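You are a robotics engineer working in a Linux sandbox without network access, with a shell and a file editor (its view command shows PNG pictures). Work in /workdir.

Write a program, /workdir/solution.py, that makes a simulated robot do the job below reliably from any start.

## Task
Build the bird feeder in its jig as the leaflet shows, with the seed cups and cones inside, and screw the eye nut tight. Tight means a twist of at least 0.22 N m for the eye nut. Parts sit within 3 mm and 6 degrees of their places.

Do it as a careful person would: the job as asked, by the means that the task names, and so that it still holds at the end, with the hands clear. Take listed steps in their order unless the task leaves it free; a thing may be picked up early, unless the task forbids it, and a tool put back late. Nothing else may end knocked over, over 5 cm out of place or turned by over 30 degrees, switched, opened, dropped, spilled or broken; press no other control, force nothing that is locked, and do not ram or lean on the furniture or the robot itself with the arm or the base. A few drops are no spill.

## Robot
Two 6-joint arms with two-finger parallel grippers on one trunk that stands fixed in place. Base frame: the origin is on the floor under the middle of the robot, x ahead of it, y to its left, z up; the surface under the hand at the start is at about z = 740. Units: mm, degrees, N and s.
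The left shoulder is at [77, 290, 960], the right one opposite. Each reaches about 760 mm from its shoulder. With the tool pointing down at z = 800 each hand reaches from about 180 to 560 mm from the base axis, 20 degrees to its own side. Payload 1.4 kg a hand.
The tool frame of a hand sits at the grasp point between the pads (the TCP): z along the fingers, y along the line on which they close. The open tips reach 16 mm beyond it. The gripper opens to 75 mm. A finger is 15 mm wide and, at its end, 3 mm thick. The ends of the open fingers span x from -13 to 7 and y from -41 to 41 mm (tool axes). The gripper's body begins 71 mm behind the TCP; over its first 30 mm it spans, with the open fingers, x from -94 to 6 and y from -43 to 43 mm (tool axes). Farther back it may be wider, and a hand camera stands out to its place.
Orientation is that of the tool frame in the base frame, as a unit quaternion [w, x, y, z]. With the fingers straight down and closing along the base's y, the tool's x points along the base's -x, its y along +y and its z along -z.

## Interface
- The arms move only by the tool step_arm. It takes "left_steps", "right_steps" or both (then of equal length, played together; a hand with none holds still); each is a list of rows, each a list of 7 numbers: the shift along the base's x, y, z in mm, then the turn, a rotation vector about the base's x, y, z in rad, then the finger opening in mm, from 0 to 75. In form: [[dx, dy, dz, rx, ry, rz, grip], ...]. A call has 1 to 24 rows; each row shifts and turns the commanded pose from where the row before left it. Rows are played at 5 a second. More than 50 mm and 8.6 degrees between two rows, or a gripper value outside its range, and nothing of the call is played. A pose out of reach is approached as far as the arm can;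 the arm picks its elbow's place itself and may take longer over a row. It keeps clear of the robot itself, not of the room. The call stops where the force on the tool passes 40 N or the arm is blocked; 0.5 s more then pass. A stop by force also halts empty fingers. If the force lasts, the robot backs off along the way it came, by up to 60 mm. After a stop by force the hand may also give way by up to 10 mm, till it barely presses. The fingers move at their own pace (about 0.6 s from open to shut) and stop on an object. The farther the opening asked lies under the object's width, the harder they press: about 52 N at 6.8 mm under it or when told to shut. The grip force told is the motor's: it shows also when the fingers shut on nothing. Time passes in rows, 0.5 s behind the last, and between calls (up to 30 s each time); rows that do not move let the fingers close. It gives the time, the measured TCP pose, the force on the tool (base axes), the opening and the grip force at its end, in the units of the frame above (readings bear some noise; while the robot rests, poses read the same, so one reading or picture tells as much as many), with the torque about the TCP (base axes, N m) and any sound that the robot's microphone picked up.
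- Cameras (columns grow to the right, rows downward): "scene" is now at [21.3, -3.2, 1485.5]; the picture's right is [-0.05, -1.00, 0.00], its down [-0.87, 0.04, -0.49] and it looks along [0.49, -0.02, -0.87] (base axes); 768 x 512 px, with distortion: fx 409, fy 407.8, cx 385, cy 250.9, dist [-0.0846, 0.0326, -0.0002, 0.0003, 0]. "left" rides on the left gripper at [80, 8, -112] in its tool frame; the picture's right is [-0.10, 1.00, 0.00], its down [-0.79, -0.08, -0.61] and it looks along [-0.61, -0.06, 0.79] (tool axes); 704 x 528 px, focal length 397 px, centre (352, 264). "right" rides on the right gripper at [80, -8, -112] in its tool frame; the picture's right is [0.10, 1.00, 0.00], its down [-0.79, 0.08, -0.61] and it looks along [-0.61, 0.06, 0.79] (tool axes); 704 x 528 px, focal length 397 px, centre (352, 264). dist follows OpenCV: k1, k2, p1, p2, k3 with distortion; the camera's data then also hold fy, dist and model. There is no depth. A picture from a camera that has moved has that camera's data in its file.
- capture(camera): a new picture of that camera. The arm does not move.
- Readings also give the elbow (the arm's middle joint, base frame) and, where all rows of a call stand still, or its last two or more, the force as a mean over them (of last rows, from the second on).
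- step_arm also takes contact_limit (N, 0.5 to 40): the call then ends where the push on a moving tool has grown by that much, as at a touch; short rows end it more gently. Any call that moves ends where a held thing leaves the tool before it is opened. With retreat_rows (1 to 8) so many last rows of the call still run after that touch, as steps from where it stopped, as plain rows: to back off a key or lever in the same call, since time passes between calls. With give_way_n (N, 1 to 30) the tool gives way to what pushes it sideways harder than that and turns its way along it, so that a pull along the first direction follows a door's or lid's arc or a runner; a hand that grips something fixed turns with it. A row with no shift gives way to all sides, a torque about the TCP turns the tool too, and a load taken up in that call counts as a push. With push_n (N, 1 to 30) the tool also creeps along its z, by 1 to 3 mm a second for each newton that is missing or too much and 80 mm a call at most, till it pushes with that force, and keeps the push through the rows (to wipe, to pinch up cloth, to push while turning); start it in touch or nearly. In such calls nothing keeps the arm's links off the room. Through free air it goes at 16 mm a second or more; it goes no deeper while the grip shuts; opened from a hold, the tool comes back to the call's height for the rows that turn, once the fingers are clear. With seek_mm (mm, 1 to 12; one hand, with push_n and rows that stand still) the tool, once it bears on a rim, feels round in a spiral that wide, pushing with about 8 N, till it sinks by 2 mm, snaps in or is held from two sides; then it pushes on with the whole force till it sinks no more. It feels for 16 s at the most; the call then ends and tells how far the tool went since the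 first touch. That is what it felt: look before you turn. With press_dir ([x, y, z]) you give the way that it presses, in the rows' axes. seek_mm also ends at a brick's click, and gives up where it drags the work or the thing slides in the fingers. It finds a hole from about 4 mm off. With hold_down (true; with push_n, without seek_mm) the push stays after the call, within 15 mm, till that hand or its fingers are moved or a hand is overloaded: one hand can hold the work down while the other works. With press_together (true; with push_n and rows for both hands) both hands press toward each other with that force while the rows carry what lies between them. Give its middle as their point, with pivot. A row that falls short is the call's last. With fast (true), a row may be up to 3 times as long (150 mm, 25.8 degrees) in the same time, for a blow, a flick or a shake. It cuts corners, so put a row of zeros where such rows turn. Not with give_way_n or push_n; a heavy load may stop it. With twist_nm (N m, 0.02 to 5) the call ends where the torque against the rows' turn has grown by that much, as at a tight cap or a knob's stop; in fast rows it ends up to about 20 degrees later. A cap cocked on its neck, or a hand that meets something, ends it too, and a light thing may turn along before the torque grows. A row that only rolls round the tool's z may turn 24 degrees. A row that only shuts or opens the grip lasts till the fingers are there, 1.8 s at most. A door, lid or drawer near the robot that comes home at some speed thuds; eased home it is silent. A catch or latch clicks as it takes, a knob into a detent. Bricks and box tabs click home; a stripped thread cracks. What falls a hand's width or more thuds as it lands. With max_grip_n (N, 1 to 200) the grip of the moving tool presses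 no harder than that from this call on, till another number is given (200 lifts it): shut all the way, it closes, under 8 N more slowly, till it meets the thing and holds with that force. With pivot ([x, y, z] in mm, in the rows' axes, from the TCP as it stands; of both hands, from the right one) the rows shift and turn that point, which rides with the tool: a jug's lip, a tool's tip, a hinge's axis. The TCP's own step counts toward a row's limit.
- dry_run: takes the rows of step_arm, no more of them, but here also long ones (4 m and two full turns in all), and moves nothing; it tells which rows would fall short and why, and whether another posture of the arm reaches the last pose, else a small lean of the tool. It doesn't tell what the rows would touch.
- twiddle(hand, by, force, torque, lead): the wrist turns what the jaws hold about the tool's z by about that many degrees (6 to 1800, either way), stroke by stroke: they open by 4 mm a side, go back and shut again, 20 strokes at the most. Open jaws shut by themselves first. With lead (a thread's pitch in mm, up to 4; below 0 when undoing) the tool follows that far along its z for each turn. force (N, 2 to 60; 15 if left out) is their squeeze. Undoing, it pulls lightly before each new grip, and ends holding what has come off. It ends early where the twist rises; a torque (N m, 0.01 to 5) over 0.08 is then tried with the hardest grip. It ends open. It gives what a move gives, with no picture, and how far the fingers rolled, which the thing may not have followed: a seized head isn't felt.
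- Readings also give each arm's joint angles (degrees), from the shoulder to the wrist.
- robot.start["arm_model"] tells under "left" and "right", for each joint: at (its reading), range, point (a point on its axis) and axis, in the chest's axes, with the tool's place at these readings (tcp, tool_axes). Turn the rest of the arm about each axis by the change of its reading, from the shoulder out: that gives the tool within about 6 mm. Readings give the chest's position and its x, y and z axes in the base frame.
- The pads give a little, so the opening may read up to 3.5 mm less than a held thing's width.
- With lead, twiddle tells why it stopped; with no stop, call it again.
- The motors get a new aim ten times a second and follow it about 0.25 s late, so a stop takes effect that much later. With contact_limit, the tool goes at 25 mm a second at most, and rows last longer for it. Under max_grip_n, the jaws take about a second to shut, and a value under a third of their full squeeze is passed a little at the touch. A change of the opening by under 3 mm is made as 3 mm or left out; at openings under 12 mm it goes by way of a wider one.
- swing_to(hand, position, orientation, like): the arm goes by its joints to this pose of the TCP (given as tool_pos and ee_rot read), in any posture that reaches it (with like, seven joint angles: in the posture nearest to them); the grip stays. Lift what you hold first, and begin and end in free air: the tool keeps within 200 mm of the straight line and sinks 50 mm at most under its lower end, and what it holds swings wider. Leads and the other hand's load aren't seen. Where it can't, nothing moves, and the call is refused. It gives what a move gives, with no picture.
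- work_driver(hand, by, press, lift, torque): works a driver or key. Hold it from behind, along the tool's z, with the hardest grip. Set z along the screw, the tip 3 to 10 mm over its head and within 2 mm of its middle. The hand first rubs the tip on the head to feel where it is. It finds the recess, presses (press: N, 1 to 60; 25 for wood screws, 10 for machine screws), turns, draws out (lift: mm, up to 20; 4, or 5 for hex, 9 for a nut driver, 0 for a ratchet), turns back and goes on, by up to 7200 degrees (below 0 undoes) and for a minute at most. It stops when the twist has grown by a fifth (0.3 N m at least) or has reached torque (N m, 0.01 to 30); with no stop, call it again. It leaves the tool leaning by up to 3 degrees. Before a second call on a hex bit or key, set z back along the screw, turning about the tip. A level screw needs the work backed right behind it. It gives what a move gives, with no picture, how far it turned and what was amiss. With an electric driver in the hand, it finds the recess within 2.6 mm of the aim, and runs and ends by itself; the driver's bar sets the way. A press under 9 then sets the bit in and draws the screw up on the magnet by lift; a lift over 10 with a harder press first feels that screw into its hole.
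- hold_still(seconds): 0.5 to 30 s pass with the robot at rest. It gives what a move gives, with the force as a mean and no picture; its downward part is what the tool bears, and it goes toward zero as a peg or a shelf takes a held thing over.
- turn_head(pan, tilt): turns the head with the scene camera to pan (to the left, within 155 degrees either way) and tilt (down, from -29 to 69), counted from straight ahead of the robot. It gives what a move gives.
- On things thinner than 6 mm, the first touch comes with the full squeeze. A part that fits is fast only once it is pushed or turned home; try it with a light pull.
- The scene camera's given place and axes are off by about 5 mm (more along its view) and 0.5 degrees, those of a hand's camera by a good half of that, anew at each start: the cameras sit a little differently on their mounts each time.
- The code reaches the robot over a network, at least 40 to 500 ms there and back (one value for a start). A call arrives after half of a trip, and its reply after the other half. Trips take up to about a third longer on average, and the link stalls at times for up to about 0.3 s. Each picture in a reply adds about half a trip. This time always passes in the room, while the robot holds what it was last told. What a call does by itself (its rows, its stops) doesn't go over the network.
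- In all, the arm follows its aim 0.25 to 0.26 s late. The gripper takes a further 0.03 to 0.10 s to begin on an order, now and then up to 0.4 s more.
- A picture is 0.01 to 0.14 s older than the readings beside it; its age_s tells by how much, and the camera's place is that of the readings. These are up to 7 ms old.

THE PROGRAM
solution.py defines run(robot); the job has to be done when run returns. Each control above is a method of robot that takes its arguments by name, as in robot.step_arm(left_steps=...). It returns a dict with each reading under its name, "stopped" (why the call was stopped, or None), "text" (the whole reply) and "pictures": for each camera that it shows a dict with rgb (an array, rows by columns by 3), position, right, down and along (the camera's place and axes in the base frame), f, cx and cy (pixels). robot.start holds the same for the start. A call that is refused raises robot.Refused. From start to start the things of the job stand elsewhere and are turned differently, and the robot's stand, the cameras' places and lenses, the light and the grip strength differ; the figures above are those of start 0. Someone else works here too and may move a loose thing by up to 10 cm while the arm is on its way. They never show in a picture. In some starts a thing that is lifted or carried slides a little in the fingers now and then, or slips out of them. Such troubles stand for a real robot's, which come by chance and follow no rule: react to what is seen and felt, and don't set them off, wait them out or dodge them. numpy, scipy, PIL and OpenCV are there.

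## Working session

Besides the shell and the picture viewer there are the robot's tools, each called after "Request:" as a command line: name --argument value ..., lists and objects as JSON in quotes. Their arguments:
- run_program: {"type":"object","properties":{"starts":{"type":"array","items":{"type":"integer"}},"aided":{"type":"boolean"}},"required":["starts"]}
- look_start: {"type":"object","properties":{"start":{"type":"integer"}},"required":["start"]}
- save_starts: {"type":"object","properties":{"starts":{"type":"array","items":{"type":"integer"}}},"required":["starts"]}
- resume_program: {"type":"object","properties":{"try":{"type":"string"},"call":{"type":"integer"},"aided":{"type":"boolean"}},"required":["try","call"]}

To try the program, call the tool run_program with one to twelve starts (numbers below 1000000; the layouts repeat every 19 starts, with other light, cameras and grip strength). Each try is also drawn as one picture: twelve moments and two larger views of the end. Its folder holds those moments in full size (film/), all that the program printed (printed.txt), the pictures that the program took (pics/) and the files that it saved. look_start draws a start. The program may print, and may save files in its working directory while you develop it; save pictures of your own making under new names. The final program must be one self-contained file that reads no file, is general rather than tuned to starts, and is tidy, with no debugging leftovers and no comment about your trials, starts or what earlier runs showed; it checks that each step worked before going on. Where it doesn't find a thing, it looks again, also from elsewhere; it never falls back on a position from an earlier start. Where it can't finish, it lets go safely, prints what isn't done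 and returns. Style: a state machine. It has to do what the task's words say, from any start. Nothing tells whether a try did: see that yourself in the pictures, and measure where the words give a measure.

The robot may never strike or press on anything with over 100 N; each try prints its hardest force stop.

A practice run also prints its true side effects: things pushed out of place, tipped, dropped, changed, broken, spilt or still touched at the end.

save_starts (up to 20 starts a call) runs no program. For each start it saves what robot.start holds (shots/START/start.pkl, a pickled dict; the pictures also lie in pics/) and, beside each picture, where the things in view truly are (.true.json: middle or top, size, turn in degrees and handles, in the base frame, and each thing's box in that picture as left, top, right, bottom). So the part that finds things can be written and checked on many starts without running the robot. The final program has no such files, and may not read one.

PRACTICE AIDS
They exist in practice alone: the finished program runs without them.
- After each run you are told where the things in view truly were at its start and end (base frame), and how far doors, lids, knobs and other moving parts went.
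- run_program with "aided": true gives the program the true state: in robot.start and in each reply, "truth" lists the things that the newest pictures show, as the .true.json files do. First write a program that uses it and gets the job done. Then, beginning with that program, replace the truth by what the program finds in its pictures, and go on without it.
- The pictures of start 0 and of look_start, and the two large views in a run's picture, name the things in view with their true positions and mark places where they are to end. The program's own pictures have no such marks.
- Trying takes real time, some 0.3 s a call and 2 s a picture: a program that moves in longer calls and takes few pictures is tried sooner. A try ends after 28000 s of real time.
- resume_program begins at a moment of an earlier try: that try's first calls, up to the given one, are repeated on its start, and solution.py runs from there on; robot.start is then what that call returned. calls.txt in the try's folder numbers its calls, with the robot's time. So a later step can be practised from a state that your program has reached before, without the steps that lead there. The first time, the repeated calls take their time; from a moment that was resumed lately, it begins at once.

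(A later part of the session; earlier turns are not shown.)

```bash
cd /workdir && cat src/h_plan.py src/i_hands.py
```

```text
# ---------------------------------------------------------------- planning

FREE = 14.0
CELL = 16.0


class Room:
    """All that a hand must keep clear of: small things as points, large ones as solids."""

    def __init__(self, bodies, solids, extra=()):
        self.solids = [(solid.shape, inverse(solid.pose)) for solid in solids]
        self.points = np.vstack([apply(body.pose, body.shape.skin) for body in bodies] + list(extra))
        index = (self.points / CELL).round().astype(int)
        _, first, self.cell_of = np.unique(index @ (1, 1 << 10, 1 << 20), return_index=True, return_inverse=True)
        self.cells = index[first] * CELL
        self.tree = cKDTree(self.cells)

    def clear_of(self, shape, pose):
        """How far the shape at this pose is from everything, up to FREE."""
        back, reach = inverse(pose), FREE + 0.87 * CELL
        near = np.linalg.norm(self.cells - apply(pose, shape.centre), axis=1) < shape.radius + reach
        near[near] = shape.distance(apply(back, self.cells[near])) < reach
        nearest = shape.distance(apply(back, self.points[near[self.cell_of]])).min(initial=FREE) if near.any() else FREE
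        own = apply(pose, shape.wire)
        return min([nearest] + [solid.distance(apply(place, own)).min() for solid, place in self.solids])

    def clearance(self, arm, pose, opening, load=None):
        """The room left round an arm with its tool at this pose; load is (shape, pose in the tool)."""
        q = arm.joints(pose)
        if slack(q) < -1.5:
            return -np.inf
        nearest = self.clear_of(gripper(round(opening)), pose)
        if load is not None and nearest > 0:
            nearest = min(nearest, self.clear_of(load[0], pose @ load[1]))
        if nearest > 0:
            centres = ball_centres(arm.hand, q + arm.offsets)
            room = np.min([self.tree.query(centres)[0] - CELL / 2]
                          + [solid.distance(apply(place, centres)) for solid, place in self.solids], axis=0)
            nearest = min(nearest, (room - BALL_RADII)[2:].min())
        return nearest

    def way_out(self, arm, pose, directions, opening, load=None, need=0.5):
        """The first straight way from the pose into free room, if need be with the tool leaning more and more: its end."""
        start = self.clearance(arm, pose, opening, load)
        level = unit(np.cross(pose[:3, 3] - arm_base(arm.hand), Z))
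        for lean, direction in itertools.product((0, 0.003), directions) if start >= need else ():
            for distance in (6, 13, 21, 30, 40, 52, 66, 82, 100, 120):
                end = nudged(pose, np.r_[unit(direction), lean * level] * distance)
                clear = self.clearance(arm, end, opening, load)
                if clear < max(need, min(start - 1, 3)):
                    break
                if clear >= FREE and distance > 20:
                    return end
        return None


@dataclass
class Hold:
    """A way to hold a part at one place, with the straight ways to it for the empty and the loaded hand."""
    arm: object
    grasp: np.ndarray
    width: float
    part: np.ndarray
    opening: float
    empty_out: np.ndarray
    loaded_out: np.ndarray
    stop: float
    cost: float

    @property
    def pose(self):
        return self.part @ self.grasp

    def outside(self, pose, loaded):
        """The end of the way out when the tool truly holds at this pose."""
        return nudged(pose, twist_between(self.pose, self.loaded_out if loaded else self.empty_out))


class Spot:
    """A place where a part is taken or put. The part leaves it against the way, and is free after the travel."""

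    def __init__(self, room, kind, poses, way=-Z, travel=0.0, gaps=(9, 6, 4), stops=(0,), costs=0.0, grasps=None):
        self.room, self.kind, self.way, self.travel, self.gaps = room, kind, way, travel, gaps
        self.grasps = grasps or kind.grasps
        self.poses = np.array([moved(pose, -way * stop) @ twin for stop in stops for pose in poses for twin in kind.twins])
        self.stops = np.repeat(stops, len(poses) * len(kind.twins))
        self.costs = np.repeat(np.tile(np.ones(len(poses)) * costs, len(stops)), len(kind.twins)) + (self.stops > 0) + 0.2 * self.stops
        self.bounds, self.holds = {}, {}

    def bound(self, arm):
        """For each grasp and pose, the least that its hold can cost."""
        if arm not in self.bounds:
            tools = self.poses[None] @ self.grasps[0][:, None]
            lifted = tools.copy()
            lifted[..., :3, 3] += np.outer(self.stops - self.travel - 6, self.way)
            room = np.minimum(slack(arm.joints(tools)), slack(arm.joints(lifted)))
            lean = np.degrees(np.arccos(-tools[..., 2, 2].clip(-1, 1)))
            cost = 2 * np.exp(-room.clip(-2) / 8) + 3 * np.exp(-room.clip(-2) / 2) + (lean / 45) ** 2 + self.costs
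            self.bounds[arm] = np.where((room >= -1) & (lean < 110), cost, np.inf)
        return self.bounds[arm]

    def check(self, arm, index):
        """Works out the cheapest hold of this grasp that is still in doubt."""
        bounds = self.bound(arm)[index]
        choice = bounds.argmin()
        hold = self.try_hold(arm, self.grasps[0][index], self.grasps[1][index], choice)
        if hold is not None:
            hold.cost += bounds[choice]
            if (arm, index) not in self.holds or hold.cost < self.holds[arm, index].cost:
                self.holds[arm, index] = hold
        bounds[choice] = np.inf

    def least(self, arm, index):
        """The least cost for this grasp, and its hold if that is settled."""
        bound, hold = self.bound(arm)[index].min(), self.holds.get((arm, index))
        return (hold.cost, hold) if hold is not None and hold.cost <= bound + 0.5 + 0.2 * hold.cost else (bound, None)

    def try_hold(self, arm, grasp, width, choice):
        part, room = self.poses[choice], self.room
        pose, travel = part @ grasp, self.travel - self.stops[choice] + 4
        if room.clearance(arm, pose, width + 2 * self.gaps[-1]) < 0.5:
            return None
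        least = min(room.clearance(arm, moved(pose, -self.way * step), width)
                    for step in np.linspace(0, travel, int(travel / 12) + 2))
        back, home = -pose[:3, 2], unit((arm_base(arm.hand) - pose[:3, 3]) * (1, 1, 0))
        if least < 0.5:
            return None
        loaded = room.way_out(
            arm, moved(pose, -self.way * travel), (Z - self.way, Z, Z + home, Z + back, back, *(Z + 2 * s * X for s in SIGNS)),
            width, (self.kind.shape, inverse(grasp)), 0.2)
        if loaded is None:
            return None
        beside = RoomWith(room, self.kind.shape, part)
        for rank, gap_ in enumerate(self.gaps):
            opening = min(width + 2 * gap_, 75)
            empty = beside.way_out(arm, pose, (back, back + Z, Z, -self.way), opening)
            if empty is not None:
                tight = min(least, room.clearance(arm, pose, opening))
                return Hold(arm, grasp, width, part, opening, empty, loaded, self.stops[choice],
                            0.7 * rank + 6 * np.exp(-tight / 2.5))
        return None


class RoomWith(Room):
    """A room with one more part in it."""

    def __init__(self, room, shape, pose):
        self.__dict__.update(room.__dict__)
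        self.part = apply(pose, shape.skin)

    def clear_of(self, shape, pose):
        return min(super().clear_of(shape, pose), shape.distance(apply(inverse(pose), self.part)).min())


def best_transfer(arms, source, target, limit=30.0):
    """The cheapest pair of holds that takes a part from one spot to another in one hand, or None."""
    own = source.grasps[2]
    queue = [(cost, k, index) for k, arm in enumerate(arms)
             for index, cost in enumerate(own + source.bound(arm).min(1) + target.bound(arm).min(1)) if cost < limit]
    queue += [(own[index], arms.index(arm), index) for arm, index in {**source.holds, **target.holds} if arm in arms]
    heapq.heapify(queue)
    best, patience = None, 0.2
    while queue and queue[0][0] + patience < limit:
        _, k, index = heapq.heappop(queue)
        (first, taken), (second, put) = source.least(arms[k], index), target.least(arms[k], index)
        cost = own[index] + first + second
        if taken and put:
            if cost < limit:
                best, limit = (cost, taken, put), cost
        elif cost < limit:
            if not queue or cost <= queue[0][0] + 0.2:
                (source if put else target).check(arms[k], index)
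                patience += 0.03 * bool(best)
            heapq.heappush(queue, (cost, k, index))
    return best


def arm_skin(arm, pose, opening):
    """Points that stand a little out from the arm with its tool at this pose."""
    centres = ball_centres(arm.hand, arm.joints(pose) + arm.offsets)
    balls = centres[:, None] + SPHERE * (BALL_RADII[:, None, None] + 15)
    hand = apply(pose, gripper(round(opening)).skin)
    return [balls.reshape(-1, 3), hand, (hand[::12, None] + 15 * SPHERE[:12]).reshape(-1, 3)]


def passable(room, arm, start, end, opening, load):
    """Whether the arm keeps clear on the straight line between two postures."""
    count = int((abs(end - start) @ (9, 9, 7, 5, 4, 2.5)) / 22) + 2
    shares = np.linspace(0, 1, count)
    ends = [min(room.clearance(arm, arm.pose_at(q), opening, load) - 2, FREE - 4) for q in (start, end)]
    need = np.minimum(np.minimum(ends[0] + 3 * np.arange(count), ends[1] + 3 * np.arange(count)[::-1]), FREE - 4)
    order = np.argsort((np.arange(count) * 0.618 + 0.5) % 1)
    return all(room.clearance(arm, arm.pose_at(start + shares[k] * (end - start)), opening, load) >= need[k] for k in order)


def route(room, arm, goal, opening, load=None):
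    """Postures that lead the arm from where it is to the goal posture without touching anything, or None."""
    nodes = [arm.q, goal]

    def raised(q, height):
        pose = arm.pose_at(q)
        home = unit((arm_base(arm.hand) - pose[:3, 3]) * (1, 1, 0))
        return [arm.joints(moved(pose, height * (Z + share * home))) for share in (0, 0.8)] + [q - (0, height / 8, 0, 0, 0, 0)]

    known = {}
    for heights, strays in (((), 0), ((40, 90, 160), 6), ((25, 220), 30)):
        fresh = [q for end in nodes[:2] for height in heights for q in raised(end, height)]
        fresh += [nodes[0] + RNG.random(6) * (goal - nodes[0]) + RNG.normal((0, -18, -10, 0, 0, 0), (10, 12, 15, 15, 12, 25))
                  for _ in range(strays)]
        nodes += [q for q in fresh if room.clearance(arm, arm.pose_at(q), opening, load) >= FREE]
        table = np.array(nodes)
        lengths = np.linalg.norm((table[:, None] - table) * (1, 1, 1, 0.6, 0.6, 0.5), axis=2) + 6
        for _ in range(120):
            for pair, good in known.items():
                lengths[pair] = lengths[pair[::-1]] = lengths[pair] if good else np.inf
            before = dijkstra(lengths, indices=1, return_predecessors=True)[1]
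            if before[0] < 0:
                break
            path = [0]
            while path[-1] != 1:
                path.append(before[path[-1]])
            for pair in zip(path, path[1:]):
                if pair not in known:
                    known[pair] = passable(room, arm, nodes[pair[0]], nodes[pair[1]], opening, load)
                if not known[pair]:
                    break
            else:
                return [nodes[k] for k in path[1:]]
    return None


def viewpoints(arm, target, distances=(230, 280), rises=(15, 30, 45, 60, 80)):
    """Tool poses within reach from which the hand's camera sees the target above the fingers."""
    place = arm.mount[:3, 3]
    aim = frame(place, rotation(np.radians(-19) * Y))
    poses = np.array([shift(*target) @ turn(Z, azimuth) for azimuth in range(0, 360, 20)])[:, None] @ np.array(
        [turn(Y, 90 + rise) @ turn(Z, roll) @ shift(z=-distance) @ inverse(aim)
         for rise in rises for roll in range(-135, 181, 45) for distance in distances])
    return poses[slack(arm.joints(poses)) > 4]


# ---------------------------------------------------------------- the hands' moves

SEEN = 0.4


def axes_along(way):
    first = unit(np.cross(Y, way))
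    return np.array([first, np.cross(way, first), way]).T


class Hands:
    """Moves that keep clear of what the world holds."""

    def __init__(self, drive, world):
        self.drive, self.world = drive, world
        self.exits = {arm: [] for arm in drive.arms}

    def held(self, arm):
        return next((part for part in self.world.parts if part.holder is arm), None)

    def load(self, arm):
        part = self.held(arm)
        return part and (part.shape, part.in_hand)

    def try_go(self, arm, pose):
        room, load, goal = self.world.room(arm), self.load(arm), arm.joints(pose)
        if room.clearance(arm, pose, arm.width, load) < 2:
            return False
        postures = route(room, arm, goal, arm.width, load)
        if postures is not None:
            self.drive.sweep(arm, postures)
        return postures is not None

    def park(self, arm):
        pose = frame((280, -450 * SIDE[arm.hand], 1010), np.diag([-1.0, 1.0, -1.0]))
        return gap(arm.pose, pose)[0] < 20 or self.try_go(arm, pose)

    def go(self, arm, pose, *coming):
        """Brings the tool to the pose; the other arm makes room for that and for the poses that are to come."""
        other = self.drive.other(arm)
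        crowded = Room([], [], arm_skin(other, other.pose, other.width))
        if min(crowded.clearance(arm, goal, 75, self.load(arm)) for goal in (pose, *coming)) < FREE or not self.try_go(arm, pose):
            self.park(other)
            if not self.try_go(arm, pose):
                raise Trouble("no way was found for the arm")

    def watch(self, arm, points, side, ignore=(), coming=(), **span):
        """Puts the hand where its camera sees most of the points, best along the side; returns whether it is there."""
        target = points.mean(0)
        poses = np.vstack([viewpoints(arm, target, **span), arm.pose[None]])
        cameras, q = poses @ arm.mount, arm.joints(poses)
        sight = target - cameras[:, :3, 3]
        bound = (1.5 * (1 - abs(unit(sight) @ side)) ** 2 + np.linalg.norm(sight, axis=1) / 200 + np.exp(-slack(q) / 8)
                 + np.linalg.norm(q - arm.q, axis=1) / 300 + RNG.random(len(q)) * 0.1)
        bound[-1] -= 0.4
        room = self.world.room(arm, coming=coming)
        hiders = [body for body in self.world.bodies()[:-2] if body not in ignore]
        other = self.drive.other(arm)
        hiders.append(Body(gripper(round(other.width)), coming[-1] if coming else other.pose))
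        costs = np.full(len(poses), np.inf)
        for k in np.argsort(bound):
            if bound[k] > costs.min() or np.isfinite(costs).sum() > 60:
                break
            if room.clearance(arm, poses[k], arm.width) >= FREE:
                local = apply(inverse(cameras[k]), points)
                seen = in_sight(cameras[k, :3, 3], points, hiders + [Body(gripper(round(arm.width), False), poses[k])])
                seen &= (abs(local[:, :2]) < local[:, 2:] * (0.85, 0.63)).all(1)
                costs[k] = bound[k] - 2 * np.log(seen.mean() + 1e-3)
        return any(k == len(poses) - 1 or self.try_go(arm, poses[k]) for k in np.argsort(costs)[:3] if costs[k] < 9)

    def see(self, arms, part):
        if self.world.look(arms, part) < SEEN:
            raise Trouble(f"the {part.kind.name} is not seen where it should be")

    def leave(self, arm):
        """Goes back out of a tight place the way that was noted for it."""
        exits, self.exits[arm] = self.exits[arm], []
        if exits:
            self.drive.line(arm, *exits, pace=7)

    def grasp(self, part, hold):
        """Brings the open fingers round the part and shuts them."""
        drive, arm, planned = self.drive, hold.arm, part.pose
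        grasp, back = inverse(planned) @ hold.pose, twist_between(hold.pose, hold.empty_out)
        eyes = [arm, part.holder] if part.holder else [arm]
        self.go(arm, hold.empty_out, hold.pose)
        drive.set_grip(arm, hold.opening)
        if not part.holder:
            part.cov = part.cov + (spread(1, 0.5) if part.traced else resting_doubt(part.kind, part.pose))
        self.see(eyes, part)
        goal = part.pose @ grasp
        mm, degrees = gap(goal, hold.pose)
        if mm > 3 or degrees > 3:
            room = self.world.room(None, [part])
            if mm > 15 or degrees > 15 or min(room.clearance(arm, nudged(goal, back * k / 4), hold.opening) for k in range(5)) < 0.5:
                return False
        self.exits[arm] = [nudged(goal, back)]
        drive.line(arm, nudged(goal, back), nudged(goal, back * 6 / np.linalg.norm(back[:3])), contact_limit=15)
        self.see(eyes, part)
        drive.glide(arm, part.pose @ grasp, 4)
        drive.relax(arm)
        offset = lever(-inverse(grasp)[:3, 3]) @ twist_between(inverse(grasp), inverse(arm.pose) @ part.pose)
        drive.set_grip(arm, 0, max_grip_n=part.kind.squeeze)
        note("shut", offset * [1, 1, 1, 57, 57, 57], arm.width, hold.width, arm.force)
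        if not -4.5 < arm.width - hold.width < 3:
            raise Trouble(f"the fingers missed the {part.kind.name}")
        part.holder, part.width, part.traced = arm, arm.width, False
        part.in_hand = nudged(np.eye(4), offset * (1, 0, 1, 0, 1, 0)) @ inverse(grasp)
        part.play = lever(part.in_hand[:3, 3]) @ spread((2, 0.5, 2), (1.2, 3, 1.2)) @ lever(part.in_hand[:3, 3]).T
        return True

    def lift(self, part, hold, way=-Z):
        arm = part.holder
        self.exits[arm] = [moved(arm.pose, -way * (part.travel + 4)), hold.outside(arm.pose, True)]
        part.travel = 0.0
        self.leave(arm)
        self.see([arm], part)

    def let_go(self, part, hold):
        """Opens the fingers round a part that rests, and draws the hand back."""
        arm = hold.arm
        self.drive.relax(arm)
        self.world.refresh()
        if part.holder is arm:
            part.holder, part.cov = None, spread(1.5, 1.5)
        self.exits[arm] = [hold.outside(arm.pose, False)]
        self.drive.set_grip(arm, hold.opening)
        self.leave(arm)

    def bring(self, part, spot, watched):
        """Carries a held part to just before a spot; returns the hold there and the arms whose cameras see it."""
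        arm = part.holder
        other = self.drive.other(arm)
        for _ in range(3):
            planned = part.in_hand
            place = spot([inverse(planned)[None], [part.width + 1], np.zeros(1)])
            plan = best_transfer([arm], place, place, 60)
            if not plan:
                break
            hold, eyes = plan[2], [arm]
            self.go(arm, hold.loaded_out, hold.pose)
            before = moved(hold.part, -place.way * (place.travel - hold.stop + 3))
            side = unit(np.cross(place.way, (arm.pose @ arm.mount)[:3, 3] - before[:3, 3]))
            if watched and self.watch(other, apply(before, part.shape.skin[::5]), side, [part], (hold.pose, before @ hold.grasp)):
                eyes.append(other)
            self.see(eyes, part)
            mm, degrees = gap(inverse(planned), inverse(part.in_hand))
            if mm < 4 and degrees < 4:
                return hold, eyes
        raise Trouble(f"the {part.kind.name} can't be put in place as it is held")

    def set_down(self, part, spot):
        arm = part.holder
        hold, eyes = self.bring(part, spot, False)
        self.exits[arm] = [arm.pose]
        self.drive.line(arm, moved(hold.part, 4 * Z) @ inverse(part.in_hand), contact_limit=15)
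        self.see(eyes, part)
        self.drive.glide(arm, moved(hold.part, -1.5 * Z) @ inverse(part.in_hand), 5)
        self.let_go(part, hold)
        self.see(eyes, part)
        self.drive.set_grip(arm, AJAR)


class Fitting:
    """Leads a held part into its seat."""

    def __init__(self, hands, part, seat, hold, eyes):
        self.hands, self.drive, self.world = hands, hands.drive, hands.world
        self.part, self.seat, self.hold, self.eyes, self.arm = part, seat, hold, eyes, hold.arm
        self.way = self.world.kit[:3, :3] @ seat.way
        self.home = moved(hold.part, self.way * hold.stop)
        self.nose = apply(self.world.kit @ seat.pose, np.array(seat.nose, float))
        self.feet = self.nose + np.outer(SIGNS, (self.world.kit @ seat.pose)[:3, 0]) * seat.reach

    def tool(self, short, offset=np.zeros(6)):
        """The tool's pose with the part that far short of home, and off by a twist about its nose."""
        pose = nudged(self.home, lever(self.home[:3, 3] - self.nose) @ offset)
        return moved(pose, -self.way * short) @ inverse(self.part.in_hand)

    def errors(self):
        """For the two feet, how far they are from home: across the way twice, and along it."""
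        self.world.refresh()
        return (apply(self.part.pose @ inverse(self.home), self.feet) - self.feet) @ axes_along(self.way)

    def short(self):
        return -self.errors()[:, 2].min()

    def tell(self, tag):
        e = self.errors()
        note(tag, (e[0] if not self.seat.reach else e.ravel()), 'tilt', axes_along(self.way).T @ twist_between(self.home, self.part.pose)[3:] * 57.3, 'F', self.arm.force)

    def enter(self, gate):
        """Gets the part past a gate; where it meets the rim instead, it is lifted and tried a little aside."""
        depth = max(gate - 5, self.hold.stop - 1)
        for attempt in range(14):
            aside = RNG.standard_normal(3) * min(0.25 * attempt, 1.4)
            offset = np.r_[axes_along(self.way)[:, :2] @ aside[:2], self.way * aside[2] / max(1.5 * self.seat.reach, 50)]
            for _ in range(2 if attempt or gate < self.seat.travel else 1):
                self.drive.settle(self.arm, self.tool(gate + 2.5, offset), int(abs(self.short() - gate - 2.5) / 3) + 2)
                if gap(self.arm.pose, self.tool(gate + 2.5, offset))[0] < 1.5:
                    break
            self.hands.see(self.eyes, self.part)
            self.tell("hover")
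            if gap(self.arm.pose, self.tool(gate + 2.5, offset))[0] > 1.5:
                self.drive.settle(self.arm, self.tool(gate + 2.5, offset))
                self.tell("hover")
            self.drive.glide(self.arm, self.tool(depth, offset), 8)
            self.tell("down ")
            if self.short() < gate - 1.5:
                self.hands.see(self.eyes, self.part)
                self.tell("seen ")
                if self.short() < gate - 2.2:
                    return
        raise Trouble(f"the {self.part.kind.name} did not go in")

    def advance(self, goal):
        """Leads the part on till it is that far short of home, pushing the harder the less it moves."""
        push = 0.0
        for _ in range(20):
            short = self.short()
            if short < goal + 0.7 or push > 20:
                break
            step = min(short - goal + 1, 2 if push else 12)
            self.drive.glide(self.arm, self.tool(short - step), int(step / 2) + 2,
                             self.arm.strain(self.nose - self.way * short, self.way * push))
            self.tell("push %.0f" % push)
            if short - self.short() < 0.5 * min(step, short - goal):
                push += 3 + push / 4
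        if push:
            self.drive.glide(self.arm, self.tool(self.short()))
            self.tell("eased")

    def run(self):
        arm, seat = self.arm, self.seat
        self.hands.exits[arm] = [self.tool(seat.travel + 5), arm.pose]
        self.drive.line(arm, self.tool(seat.travel + 5), contact_limit=15)
        for gate in seat.gates:
            if gate > self.hold.stop:
                if gate < seat.travel:
                    self.advance(gate + 4)
                self.enter(gate)
        self.advance(self.hold.stop)
```

```bash
cd /workdir && cat src/j_build.py dev/hook.py dev/x8.py dev/p2.py dev/p3.py dev/viz.py dev/mk.sh dev/fake.py
```

```text
# ---------------------------------------------------------------- the job

def survey_pose(target):
    x = 0.5 * target[0] + 110
    tilt = np.degrees(np.arctan2(target[0] - x + 95, 380)) - 20
    return shift(x, target[1], 980) @ turn(Y, 180 - tilt)


class Builder:
    """The state machine; each state does one thing and returns the next state."""

    PATIENCE = 30

    def __init__(self, robot):
        self.robot = robot
        self.drive = Drive(robot)
        self.world = World(robot, self.drive)
        self.hands = Hands(self.drive, self.world)
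        self.troubles = 0
        self.seat = self.part = self.hold = self.after = self.target = self.eyes = None
        self.skipped = []

    def run(self, state=None):
        state = state or self.wake
        while state:
            try:
                state = state()
            except Trouble as trouble:
                print(f"Trouble: {trouble}.")
                self.troubles += 1
                state = self.recover if self.troubles < self.PATIENCE else None

    # ---- finding things

    def wake(self):
        for arm in self.drive.arms:
            self.hands.park(arm)
        if not self.world.find_kit(self.world.capture("scene")):
            print("The jig was not found.")
            return None
        for arm in self.drive.arms:
            self.world.calibrate_mount(arm)
        return self.survey

    def survey(self):
        """Looks over the whole table, and more closely where a missing part may be."""
        world, hands = self.world, self.hands
        for arm in self.drive.arms:
            hands.park(arm)
        view = world.capture("scene")
        view.cov = spread(8, 1.5)
        world.locate(view, world.bodies())
        scans = [world.scan(view, "scene")]
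        for arm, x in itertools.product(self.drive.arms, (-110, 100)):
            if not hands.held(arm) and hands.try_go(arm, survey_pose(apply(world.kit, np.array([x, -SIDE[arm.hand] * 280, 0])))):
                world.look([arm])
                scans.append(world.scan(world.views[arm], arm.hand))
        places = apply(world.kit, np.array(list(itertools.product(range(-215, 155, 5), range(-560, 560, 5), [MAT_TOP + 15]))))
        world.take_stock(scans, places, 1.5)
        note("survey", [(p.kind.name, round(p.score, 1), (inverse(world.kit) @ p.pose)[:3, 3].round(), round(np.degrees(np.arccos(p.pose[2, 2].clip(-1, 1))))) for p in world.loose() if not p.traced], "missing", [k.name for k in world.missing])
        return self.choose

    # ---- planning

    def source(self, part, without=()):
        return Spot(self.world.room(None, [part, *without]), part.kind, [part.pose], travel=part.travel)

    def seat_spot(self, part, seat, without=(), grasps=None):
        pose, nose = self.world.kit @ seat.pose, shift(*seat.nose)
        poses = [pose @ nose @ turn(X, -roll) @ inverse(nose) for roll in seat.rolls]
        if seat.kind is NUT:
            poses = [pose @ spin for spin in ROUND[:12]]
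        return Spot(self.world.room(None, [part, *without]), seat.kind, poses, self.world.kit[:3, :3] @ seat.way, seat.travel,
                    (4, 2), seat.stops, 0.3 * np.array(seat.rolls), grasps)

    def choose(self):
        """Picks the next seat of the leaflet, and the part and hold that suit it best."""
        world = self.world
        taken = [part.seat for part in world.parts] + self.skipped
        self.seat = seat = next((seat for step in LEAFLET_STEPS for seat in step if seat not in taken), None)
        if seat is None:
            return None
        target, best = self.seat_spot(None, seat), None
        for part in world.loose():
            if part.kind is seat.kind:
                plan = best_transfer(self.drive.arms, self.source(part), target, best[0] - 1 if best else 30)
                if plan:
                    best, self.part = plan, part
        if not best:
            note("NO PLAN", seat.kind.name, seat.pose[:3, 3])
            self.skipped.append(seat)
            return self.choose
        cost, self.hold, put = best
        note("==", seat.kind.name, seat.pose[:3, 3], "call", self.robot.n, "cost %.1f" % cost, self.hold.arm.hand, "grasp", self.hold.grasp[:3, 3],
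             "z", self.hold.pose[:3, 2], put.pose[:3, 2], "stop", put.stop, "slack %.0f" % slack(put.arm.joints(put.pose)))
        self.after = self.fit
        return self.take

    # ---- doing

    def take(self):
        if not self.hands.grasp(self.part, self.hold):
            self.drive.set_grip(self.hold.arm, AJAR)
            return self.choose
        self.hands.lift(self.part, self.hold)
        return self.after

    def fit(self):
        part, seat = self.part, self.seat
        self.hold, self.eyes = self.hands.bring(part, lambda grasps: self.seat_spot(part, seat, grasps=grasps), True)
        fitting = Fitting(self.hands, part, seat, self.hold, self.eyes)
        fitting.run()
        self.hands.let_go(part, self.hold)
        self.world.look(self.eyes, part)
        self.drive.set_grip(self.hold.arm, AJAR)
        fitting.home = min((self.world.kit @ seat.pose @ twin for twin in part.kind.twins), key=lambda pose: gap(pose, part.pose)[1])
        fitting.tell("END  ")
        part.seat, part.pose, part.traced = seat, fitting.home, part.kind is not CONE
        return self.choose

    def recover(self):
        self.skipped.append(self.seat)
        for arm in self.drive.arms:
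            part = self.hands.held(arm)
            self.hands.leave(arm)
            if part:
                note("STILL HOLDING")
                return None
            self.drive.set_grip(arm, AJAR)
        return self.choose


# ---- development only
import pickle, time, traceback
np.set_printoptions(precision=2, suppress=True, linewidth=220)
LOG = {'calls': [], 'looks': []}
class Rec:
    def __init__(s, robot): s._r = robot; s.start = robot.start; s.Refused = robot.Refused; s.n = 0; s.last = robot.start
    def __getattr__(s, name):
        def f(**k):
            r = getattr(s._r, name)(**k); s.n += 1
            if 'left_tool_pos' in r: s.last = r
            LOG['calls'].append((s.n, name, k, {a: b for a, b in r.items() if a != 'pictures'}))
            if r.get('stopped'): print('   [%d] stopped:' % s.n, r['stopped'])
            elif 'out of reach' in r.get('text', ''): print('   [%d] OUT OF REACH' % s.n)
            return r
        return f
_capture = World.capture
def capture(self, camera):
    v = _capture(self, camera); v.n = self.robot.n; v.camera = camera; return v
World.capture = capture
_look = World.look
VERBOSE = True
def look(self, arms, part=None):
    before = {a: a.camera() for a in arms}; pre = part and (part.holder.pose @ part.in_hand if part.holder else part.pose); t = time.process_time()
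    out = _look(self, arms, part); views = self.views
    txt = ''
    for k, (a, v) in enumerate(views.items()):
        e = twist_between(before[a][0], v.pose)
        txt += ' %s#%d d%.1f/%.1f' % (a.hand[0], v.n, np.linalg.norm(e[:3]), np.degrees(np.linalg.norm(e[3:])))
    if part: txt += ' | %s s%.2f' % (np.round(twist_between(pre, part.pose) * [1, 1, 1, 57.3, 57.3, 57.3], 1), out)
    if VERBOSE: print('      look' + txt)
    LOG['looks'].append(dict(views=[(v.n, v.camera, v.pose) for v in views.values()], kit=self.kit,
        parts=[(p.kind.name, p.pose, p is part) for p in self.parts], arms={a.hand: (a.q, a.pose, a.width, a.mount, a.state.copy()) for a in self.drive.arms},
        before={a.hand: before[a][:2] for a in arms}))
    return out
World.look = look
def dump(): pickle.dump(LOG, open('log.pkl', 'wb'))
def run(robot):
    try: main(Rec(robot))
    except Exception: print(traceback.format_exc())
    dump()
KINDS = {k.name: k for k in (PERCH, CUP, CONE, GABLE, RAIL, BEAM, SLAT, BOARD, BEAD, NUT)}
SEATS = [s for step in LEAFLET_STEPS for s in step]
LOG['snaps'] = {}
def snapshot(w):
    return pickle.dumps(dict(n=w.robot.n, kit=w.kit, arms=[dict(a.__dict__) for a in w.drive.arms], extra=w.tints, missing=[k.name for k in w.missing],
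        parts=[dict(p.__dict__, shape=None, kind=p.kind.name, seat=p.seat and SEATS.index(p.seat), holder=p.holder and p.holder.hand) if not p.seat else
               dict(p.__dict__, shape=None, kind=p.kind.name, seat=SEATS.index(p.seat) + 1, holder=p.holder and p.holder.hand) for p in w.parts]))
def restore(w, blob):
    S = pickle.loads(blob); w.set_kit(S['kit']); w.robot.n = S['n']; w.tints = S['extra']; w.missing = [KINDS[k] for k in S['missing']]
    for a, d in zip(w.drive.arms, S['arms']): a.__dict__.update(d)
    w.parts = []
    for d in S['parts']:
        k = KINDS[d['kind']]; p = Part(k.shape, d['pose']); p.__dict__.update(d, shape=k.shape, kind=k, seat=d['seat'] and SEATS[d['seat'] - 1], holder=d['holder'] and w.drive.arms[HANDS.index(d['holder'])]); w.parts.append(p)
def note(*a): print('   ' + ' '.join(str(np.round(x, 1)) if isinstance(x, (np.ndarray, float)) else str(x) for x in a))
_choose = Builder.choose
def choose(self):
    LOG['snaps'][self.robot.n] = snapshot(self.world); return _choose(self)
Builder.choose = choose
def main(robot):
    b = Builder(robot)
    b.skipped = SEATS[13:]
    b.run()
# offline plan check over the whole job: python3 dev/p2.py "[0,1]"
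exec(open('/workdir/dev/all.py').read()); exec(open('/workdir/dev/fake.py').read())
def note(*a): print('   ' + ' '.join(str(np.round(x, 1)) if isinstance(x, (np.ndarray, float)) else str(x) for x in a))
KINDS = {k.name: k for k in (PERCH, CUP, CONE, GABLE, RAIL, BEAM, SLAT, BOARD, BEAD, NUT)}
F={**pickle.load(open('dev/found_a.pkl','rb')),**pickle.load(open('dev/found_b.pkl','rb'))}
def setup(n):
    r=Fake(n); r.start['pictures']=r.start.get('pictures') or {}; b=Builder(r); w=b.world; w.set_kit(shift(*JS[n%19],778)); w.missing=[]
    for name,p in F[n%19+19]:
        k=KINDS[name]; w.parts.append(Part(k.shape,w.kit@p,spread(1,1),False,k))
    return b
if __name__=='__main__':
  for n in eval(sys.argv[1]):
    b=setup(n); w=b.world; print('=====',n,JS[n%19])
    while True:
        t=time.time(); st=b.choose()
        if st is None: break
        if st==b.choose: continue
        b.part.seat=b.seat; b.part.pose=w.kit@b.seat.pose; print('      %.1fs'%(time.time()-t),end='')
__name__='x'; exec(open('/workdir/dev/p2.py').read())
SEATS = [s for step in LEAFLET_STEPS for s in step]
def upto(n,k):
    b=setup(n); w=b.world
    for seat in SEATS[:k]:
        p=next(p for p in w.loose() if p.kind is seat.kind); p.seat=seat; p.pose=w.kit@seat.pose
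    return b
def feasible(spot,arm):
    out={}
    for i in range(len(spot.grasps[0])):
        while True:
            c,h=spot.least(arm,i)
            if h or c>40: break
            spot.check(arm,i)
        if h: out[i]=h
    return out
def d(h): return 'g%s z%s gz%s c%.1f st%d sl%d'%(h.grasp[:3,3].round(),h.pose[:3,2].round(1),h.grasp[:3,2].round(1),h.cost,h.stop,slack(h.arm.joints(h.pose)))
for n,k in eval(sys.argv[1]):
    b=upto(n,k); seat=SEATS[k]; part=[p for p in b.world.loose() if p.kind is seat.kind][-1]; print('==',n,seat.kind.name,seat.pose[:3,3])
    for arm in b.drive.arms:
        S,T=feasible(b.source(part),arm),feasible(b.seat_spot(part,seat),arm)
        print(arm.hand,len(S),len(T),len(set(S)&set(T)),'of',len(part.kind.grasps[0]))
        for name,H in (('src',S),('tgt',T)):
            for h in sorted(H.values(),key=lambda h:h.cost)[:2]: print('    ',name,d(h))
import json,glob,pickle,time,os,sys
np.set_printoptions(precision=2, suppress=True, linewidth=200)
def load(f):
    c=json.load(open(f[:-4]+'.json')); c['rgb']=cv2.imread(f)[...,::-1]; return c
def overlay(view,bodies,s=2,crop=None,traced=None,pitch=2,label=None):
    tr=Trace(view,bodies,traced,pitch)
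    x0,y0,x1,y1=crop or (0,0,*view.size)
    im=view.rgb[y0:y1,x0:x1,::-1]; im=(im/np.percentile(im,99.5)).clip(0,1)**.8*255
    im=cv2.resize(im.astype(np.uint8),None,fx=s,fy=s,interpolation=cv2.INTER_CUBIC)
    for p in tr.pixels:
        q=((p-(x0,y0)+.5)*s-.5).round().astype(int)
        if 0<=q[0]<im.shape[1] and 0<=q[1]<im.shape[0]: im[q[1],q[0]]=(255,255,0)
    if label: cv2.putText(im,label,(4,14),0,.5,(0,255,255),1)
    return im
def stack(ims,out='/workdir/pics/z.png',n=1):
    h=max(i.shape[0] for i in ims); w=max(i.shape[1] for i in ims)
    ims=[cv2.copyMakeBorder(i,0,(h-i.shape[0]) if n>1 else 0,0,w-i.shape[1],0) for i in ims]
    while len(ims)%n: ims.append(ims[0]*0)
    cv2.imwrite(out,np.vstack([np.hstack(ims[i:i+n]) for i in range(0,len(ims),n)]))
def run_log(d):
    L=pickle.load(open(d+'/log.pkl','rb')); fs=sorted(f for f in glob.glob(d+'/pics/*.png') if not os.path.basename(f).startswith('000'))
    fs.sort(key=lambda f:int(os.path.basename(f).split('_')[0]))
    L['pic']=dict(zip([c[0] for c in L['calls'] if c[1]=='capture'],fs)); return L
#!/bin/bash
cd /workdir; cat "$@" > solution.py; python3 -c "
import runpy; g=runpy.run_path('solution.py'); assert 'run' in g; print('ok')"; python3 -m pyflakes solution.py 2>/dev/null | grep -i undefined; true
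class Fake:
    class Refused(Exception): pass
    def __init__(s,n):
        s.start=pickle.load(open('/workdir/shots/%d/start.pkl'%n,'rb')); s.T={h:read_pose(s.start,h) for h in HANDS}; s.w={h:75. for h in HANDS}; s.t=0; s.n=0; s.min_width={h:0 for h in HANDS}
    def reply(s):
        r={'stopped':None,'text':'','time_s':s.t}
        for h in HANDS:
            r[h+'_tool_pos']=s.T[h][:3,3].copy(); r[h+'_ee_rot']=np.roll(Rotation.from_matrix(s.T[h][:3,:3]).as_quat(),1); r[h+'_grip_width']=s.w[h]; r[h+'_wrist_force']=[0,0,0]; r[h+'_moment']=[0,0,0]
        return r
    def step_arm(s,left_steps=(),right_steps=(),**k):
        s.n+=1
        for h,rows in zip(HANDS,(left_steps,right_steps)):
            assert len(rows)<=24
            for r in rows:
                r=np.array(r); assert np.linalg.norm(r[:3])<=50 and np.degrees(np.linalg.norm(r[3:6]))<=8.6,r
                s.T[h]=nudged(s.T[h],r[:6]); s.w[h]=max(r[6],s.min_width[h]); s.t+=.2
                if slack(joints_for(h,s.T[h]))<-1: print('   FAKE: out of reach',joints_for(h,s.T[h]))
        s.t+=.6
        return s.reply()
    def turn_head(s,**k): return s.reply()
def fake_world(n):
    r=Fake(n); d=Drive(r); w=World(r,d); w.set_kit(shift(*JS[n%19],778)); return r,d,w,Hands(d,w)
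```

```bash
cd /workdir && tail -40 runs/019_start38/printed.txt | cut -c1-220; sed -n 98,112p runs/019_start38/calls.txt | cut -c1-200; ls runs/019_start38 runs/019_start38/film; echo; tail -20 runs/019_start56/printed.txt | cut -c1-200; ls runs/019_start56; tail -5 runs/019_start56/calls.txt | cut -c1-200; cat dev/all.py
```

```text
      look r#51 d1.3/0.2 l#52 d0.2/0.2 | [-1.2  1.6 -0.4 -0.8 -0.1  1.5] s0.72
   hover [ -2.8   0.1 -20.6] tilt [1.6 0.3 0.8] F [4.  0.6 0.3]
   hover [  0.9  -0.6 -24.1] tilt [0.1 0.1 0.1] F [ 2.5  0.9 -0.2]
   down  [  1.2   1.  -18.8] tilt [ 0.  -0.2 -0.4] F [-2.6 -0.9 -1.3]
      look r#55 d0.6/0.7 l#56 d2.2/0.5 | [ 1.4 -0.5 -0.3 -0.4  0.4  0.4] s0.70
   seen  [  1.1   0.3 -20.2] tilt [ 0.4  0.2 -0.1] F [-2.6 -0.9 -1.3]
      look r#59 d2.4/0.7 l#60 d1.1/0.5 | [-0.9 -0.2  2.6  1.  -0.2 -0.4] s0.73
   hover [  3.8   1.7 -24.3] tilt [-0.4 -0.5 -1.3] F [-3.  -1.5  0.2]
   hover [  1.2   1.1 -23.7] tilt [-0.1  0.  -0.3] F [-2.5 -1.8  0.2]
   down  [  1.1  -0.  -17.5] tilt [-0.  -0.  -0.2] F [-3.8 -1.5 -0.4]
      look r#63 d0.5/0.3 l#64 d1.2/0.2 | [ 1.  -0.3 -0.3  0.1  0.2 -1.1] s0.76
   seen  [  0.9   0.3 -18.6] tilt [-1.2  0.2 -0.3] F [-3.8 -1.5 -0.4]
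   push 0 [-0.9  0.2 -6.4] tilt [-0.2  0.1 -0. ] F [2.  1.1 0. ]
   push 0 [-0.7 -0.8 -0.1] tilt [-0.1 -0.2  0.1] F [ 2.8  1.5 -1.4]
      look r#70 d0.8/0.4 l#71 d0.5/0.3 | [-0.6  0.7 -0.1 -1.1  2.5 -0.4] s0.88
   END   [ 0.5 -0.8  0. ] tilt [-0.6  2.3  1.3] F [2.1 1.4 0.7]
   NO PLAN perch [ 81.  45. -10.]
   == perch [-81. -45. -10.] call 72 cost 6.8 left grasp [7.2 0.  9.8] z [ 0.2  0.  -1. ] [ 0.2  0.  -1. ] stop 0 slack 23
      look l#75 d1.8/0.2 | [ 0.   0.1  2.  -0.1  0.5 -0. ] s0.86
      look l#77 d0.9/0.3 | [ 0.2 -0.1 -1.9 -1.4  2.  -0.2] s0.86
   shut [-1.   0.5 -0.2  0.5  0.3 -0.5] 9.1 10 [-0.7  1.   0.4]
      look l#82 d1.5/0.2 | [-0.3  1.3 -1.  -1.3 -0.1 -0.2] s0.74
      look l#86 d4.2/0.6 r#87 d4.1/1.0 | [-2.6  0.8 -3.1  0.6 -1.9 -0.3] s0.69
      look l#90 d1.6/0.3 r#91 d0.7/0.1 | [ 0.6  1.3 -1.1  0.4 -0.   0.1] s0.74
   hover [ -0.8  -0.4 -22.5] tilt [-0.1 -0.1  0.3] F [-3.1  3.4  0.6]
   hover [  0.9   0.2 -23.9] tilt [ 0. -0.  0.] F [-1.6  2.2 -0.5]
   down  [ -1.2  -1.7 -16.8] tilt [-0.  -0.  -0.3] F [ 2.  -2.3  4.3]
      look l#94 d1.3/0.3 r#95 d0.7/0.1 | [-0.3  1.  -1.4  0.4  0.  -0.2] s0.75
   seen  [  0.2  -0.9 -17.1] tilt [ 0.2 -0.   0. ] F [ 2.  -2.3  4.3]
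   push 0 [-1.6 -0.7 -5.2] tilt [-0.  -0.1 -0.3] F [-3.4  2.8 -1.3]
   push 0 [-1.7 -1.   0.3] tilt [ 0.   0.1 -0.2] F [-2.4  4.3 -0.9]
      look l#101 d4.2/0.2 r#102 d0.4/0.1 | [-0.9  1.2 -2.4  0.9 -2.2  0.1] s0.82
   END   [-0.4 -0.1 -1.3] tilt [ 0.1 -2.1  0.7] F [-0.8  0.4 -0.1]
   == perch [-81.  45. -10.] call 103 cost 6.9 right grasp [7.2 0.  9.8] z [ 0.2  0.  -1. ] [ 0.2  0.  -1. ] stop 0 slack 49
      look r#108 d3.2/0.4 | [-1.7 -0.1  1.2  0.1  0.5  0.1] s0.74
      look r#110 d0.8/0.3 | [-1.5 -0.2  1.   0.9  0.8 -0. ] s0.67
   shut [ 2.8 -3.4 -1.1  0.2  0.5  0.1] 9.1 10 [0.7 2.  0.6]
      look r#115 d2.3/0.3 | [-1.4 -2.1  0.2  1.9  0.3 -0.2] s0.68
Trouble: the perch can't be put in place as it is held.
   STILL HOLDING
98 214.3 s step_arm
99 215.4 s step_arm
100 218.6 s step_arm
101 218.8 s capture
102 219.0 s capture
103 220.8 s step_arm
104 229.2 s step_arm
105 234.9 s step_arm
106 235.8 s step_arm
107 236.8 s step_arm
108 237.0 s capture
109 242.0 s step_arm
110 242.1 s capture
111 245.8 s step_arm
112 246.9 s step_arm
runs/019_start38:
calls.txt
film
film.png
log.pkl
pics
printed.txt
solution.py

runs/019_start38/film:
00_0s.png
01_13s.png
02_23s.png
03_66s.png
04_84s.png
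05_96s.png
06_119s.png
07_134s.png
08_165s.png
09_197s.png
10_221s.png
11_251s.png

      look l#18 d2.7/2.2
      look l#20 d0.3/0.1
      look r#22 d17.1/6.6
      look r#24 d2.5/0.4
calls.txt
film
film.png
pics
printed.txt
solution.py
20 25.5 s capture
21 29.0 s step_arm
22 29.6 s capture
23 32.4 s step_arm
24 32.9 s capture
import glob as _g
for _f in sorted(_g.glob('/workdir/src/*.py')): exec(compile(open(_f).read(),_f,'exec'))
exec(open('/workdir/dev/viz.py').read())
JS={0:(445,-75),2:(445,-75),1:(495,-25),3:(445,-25),9:(445,-25),11:(445,-25),16:(445,-25),4:(495,-125),8:(495,-125),14:(495,-125),5:(395,75),6:(445,75),18:(445,75),7:(395,-25),10:(395,25),17:(395,25),12:(445,-125),13:(495,25),15:(495,-75)}
```

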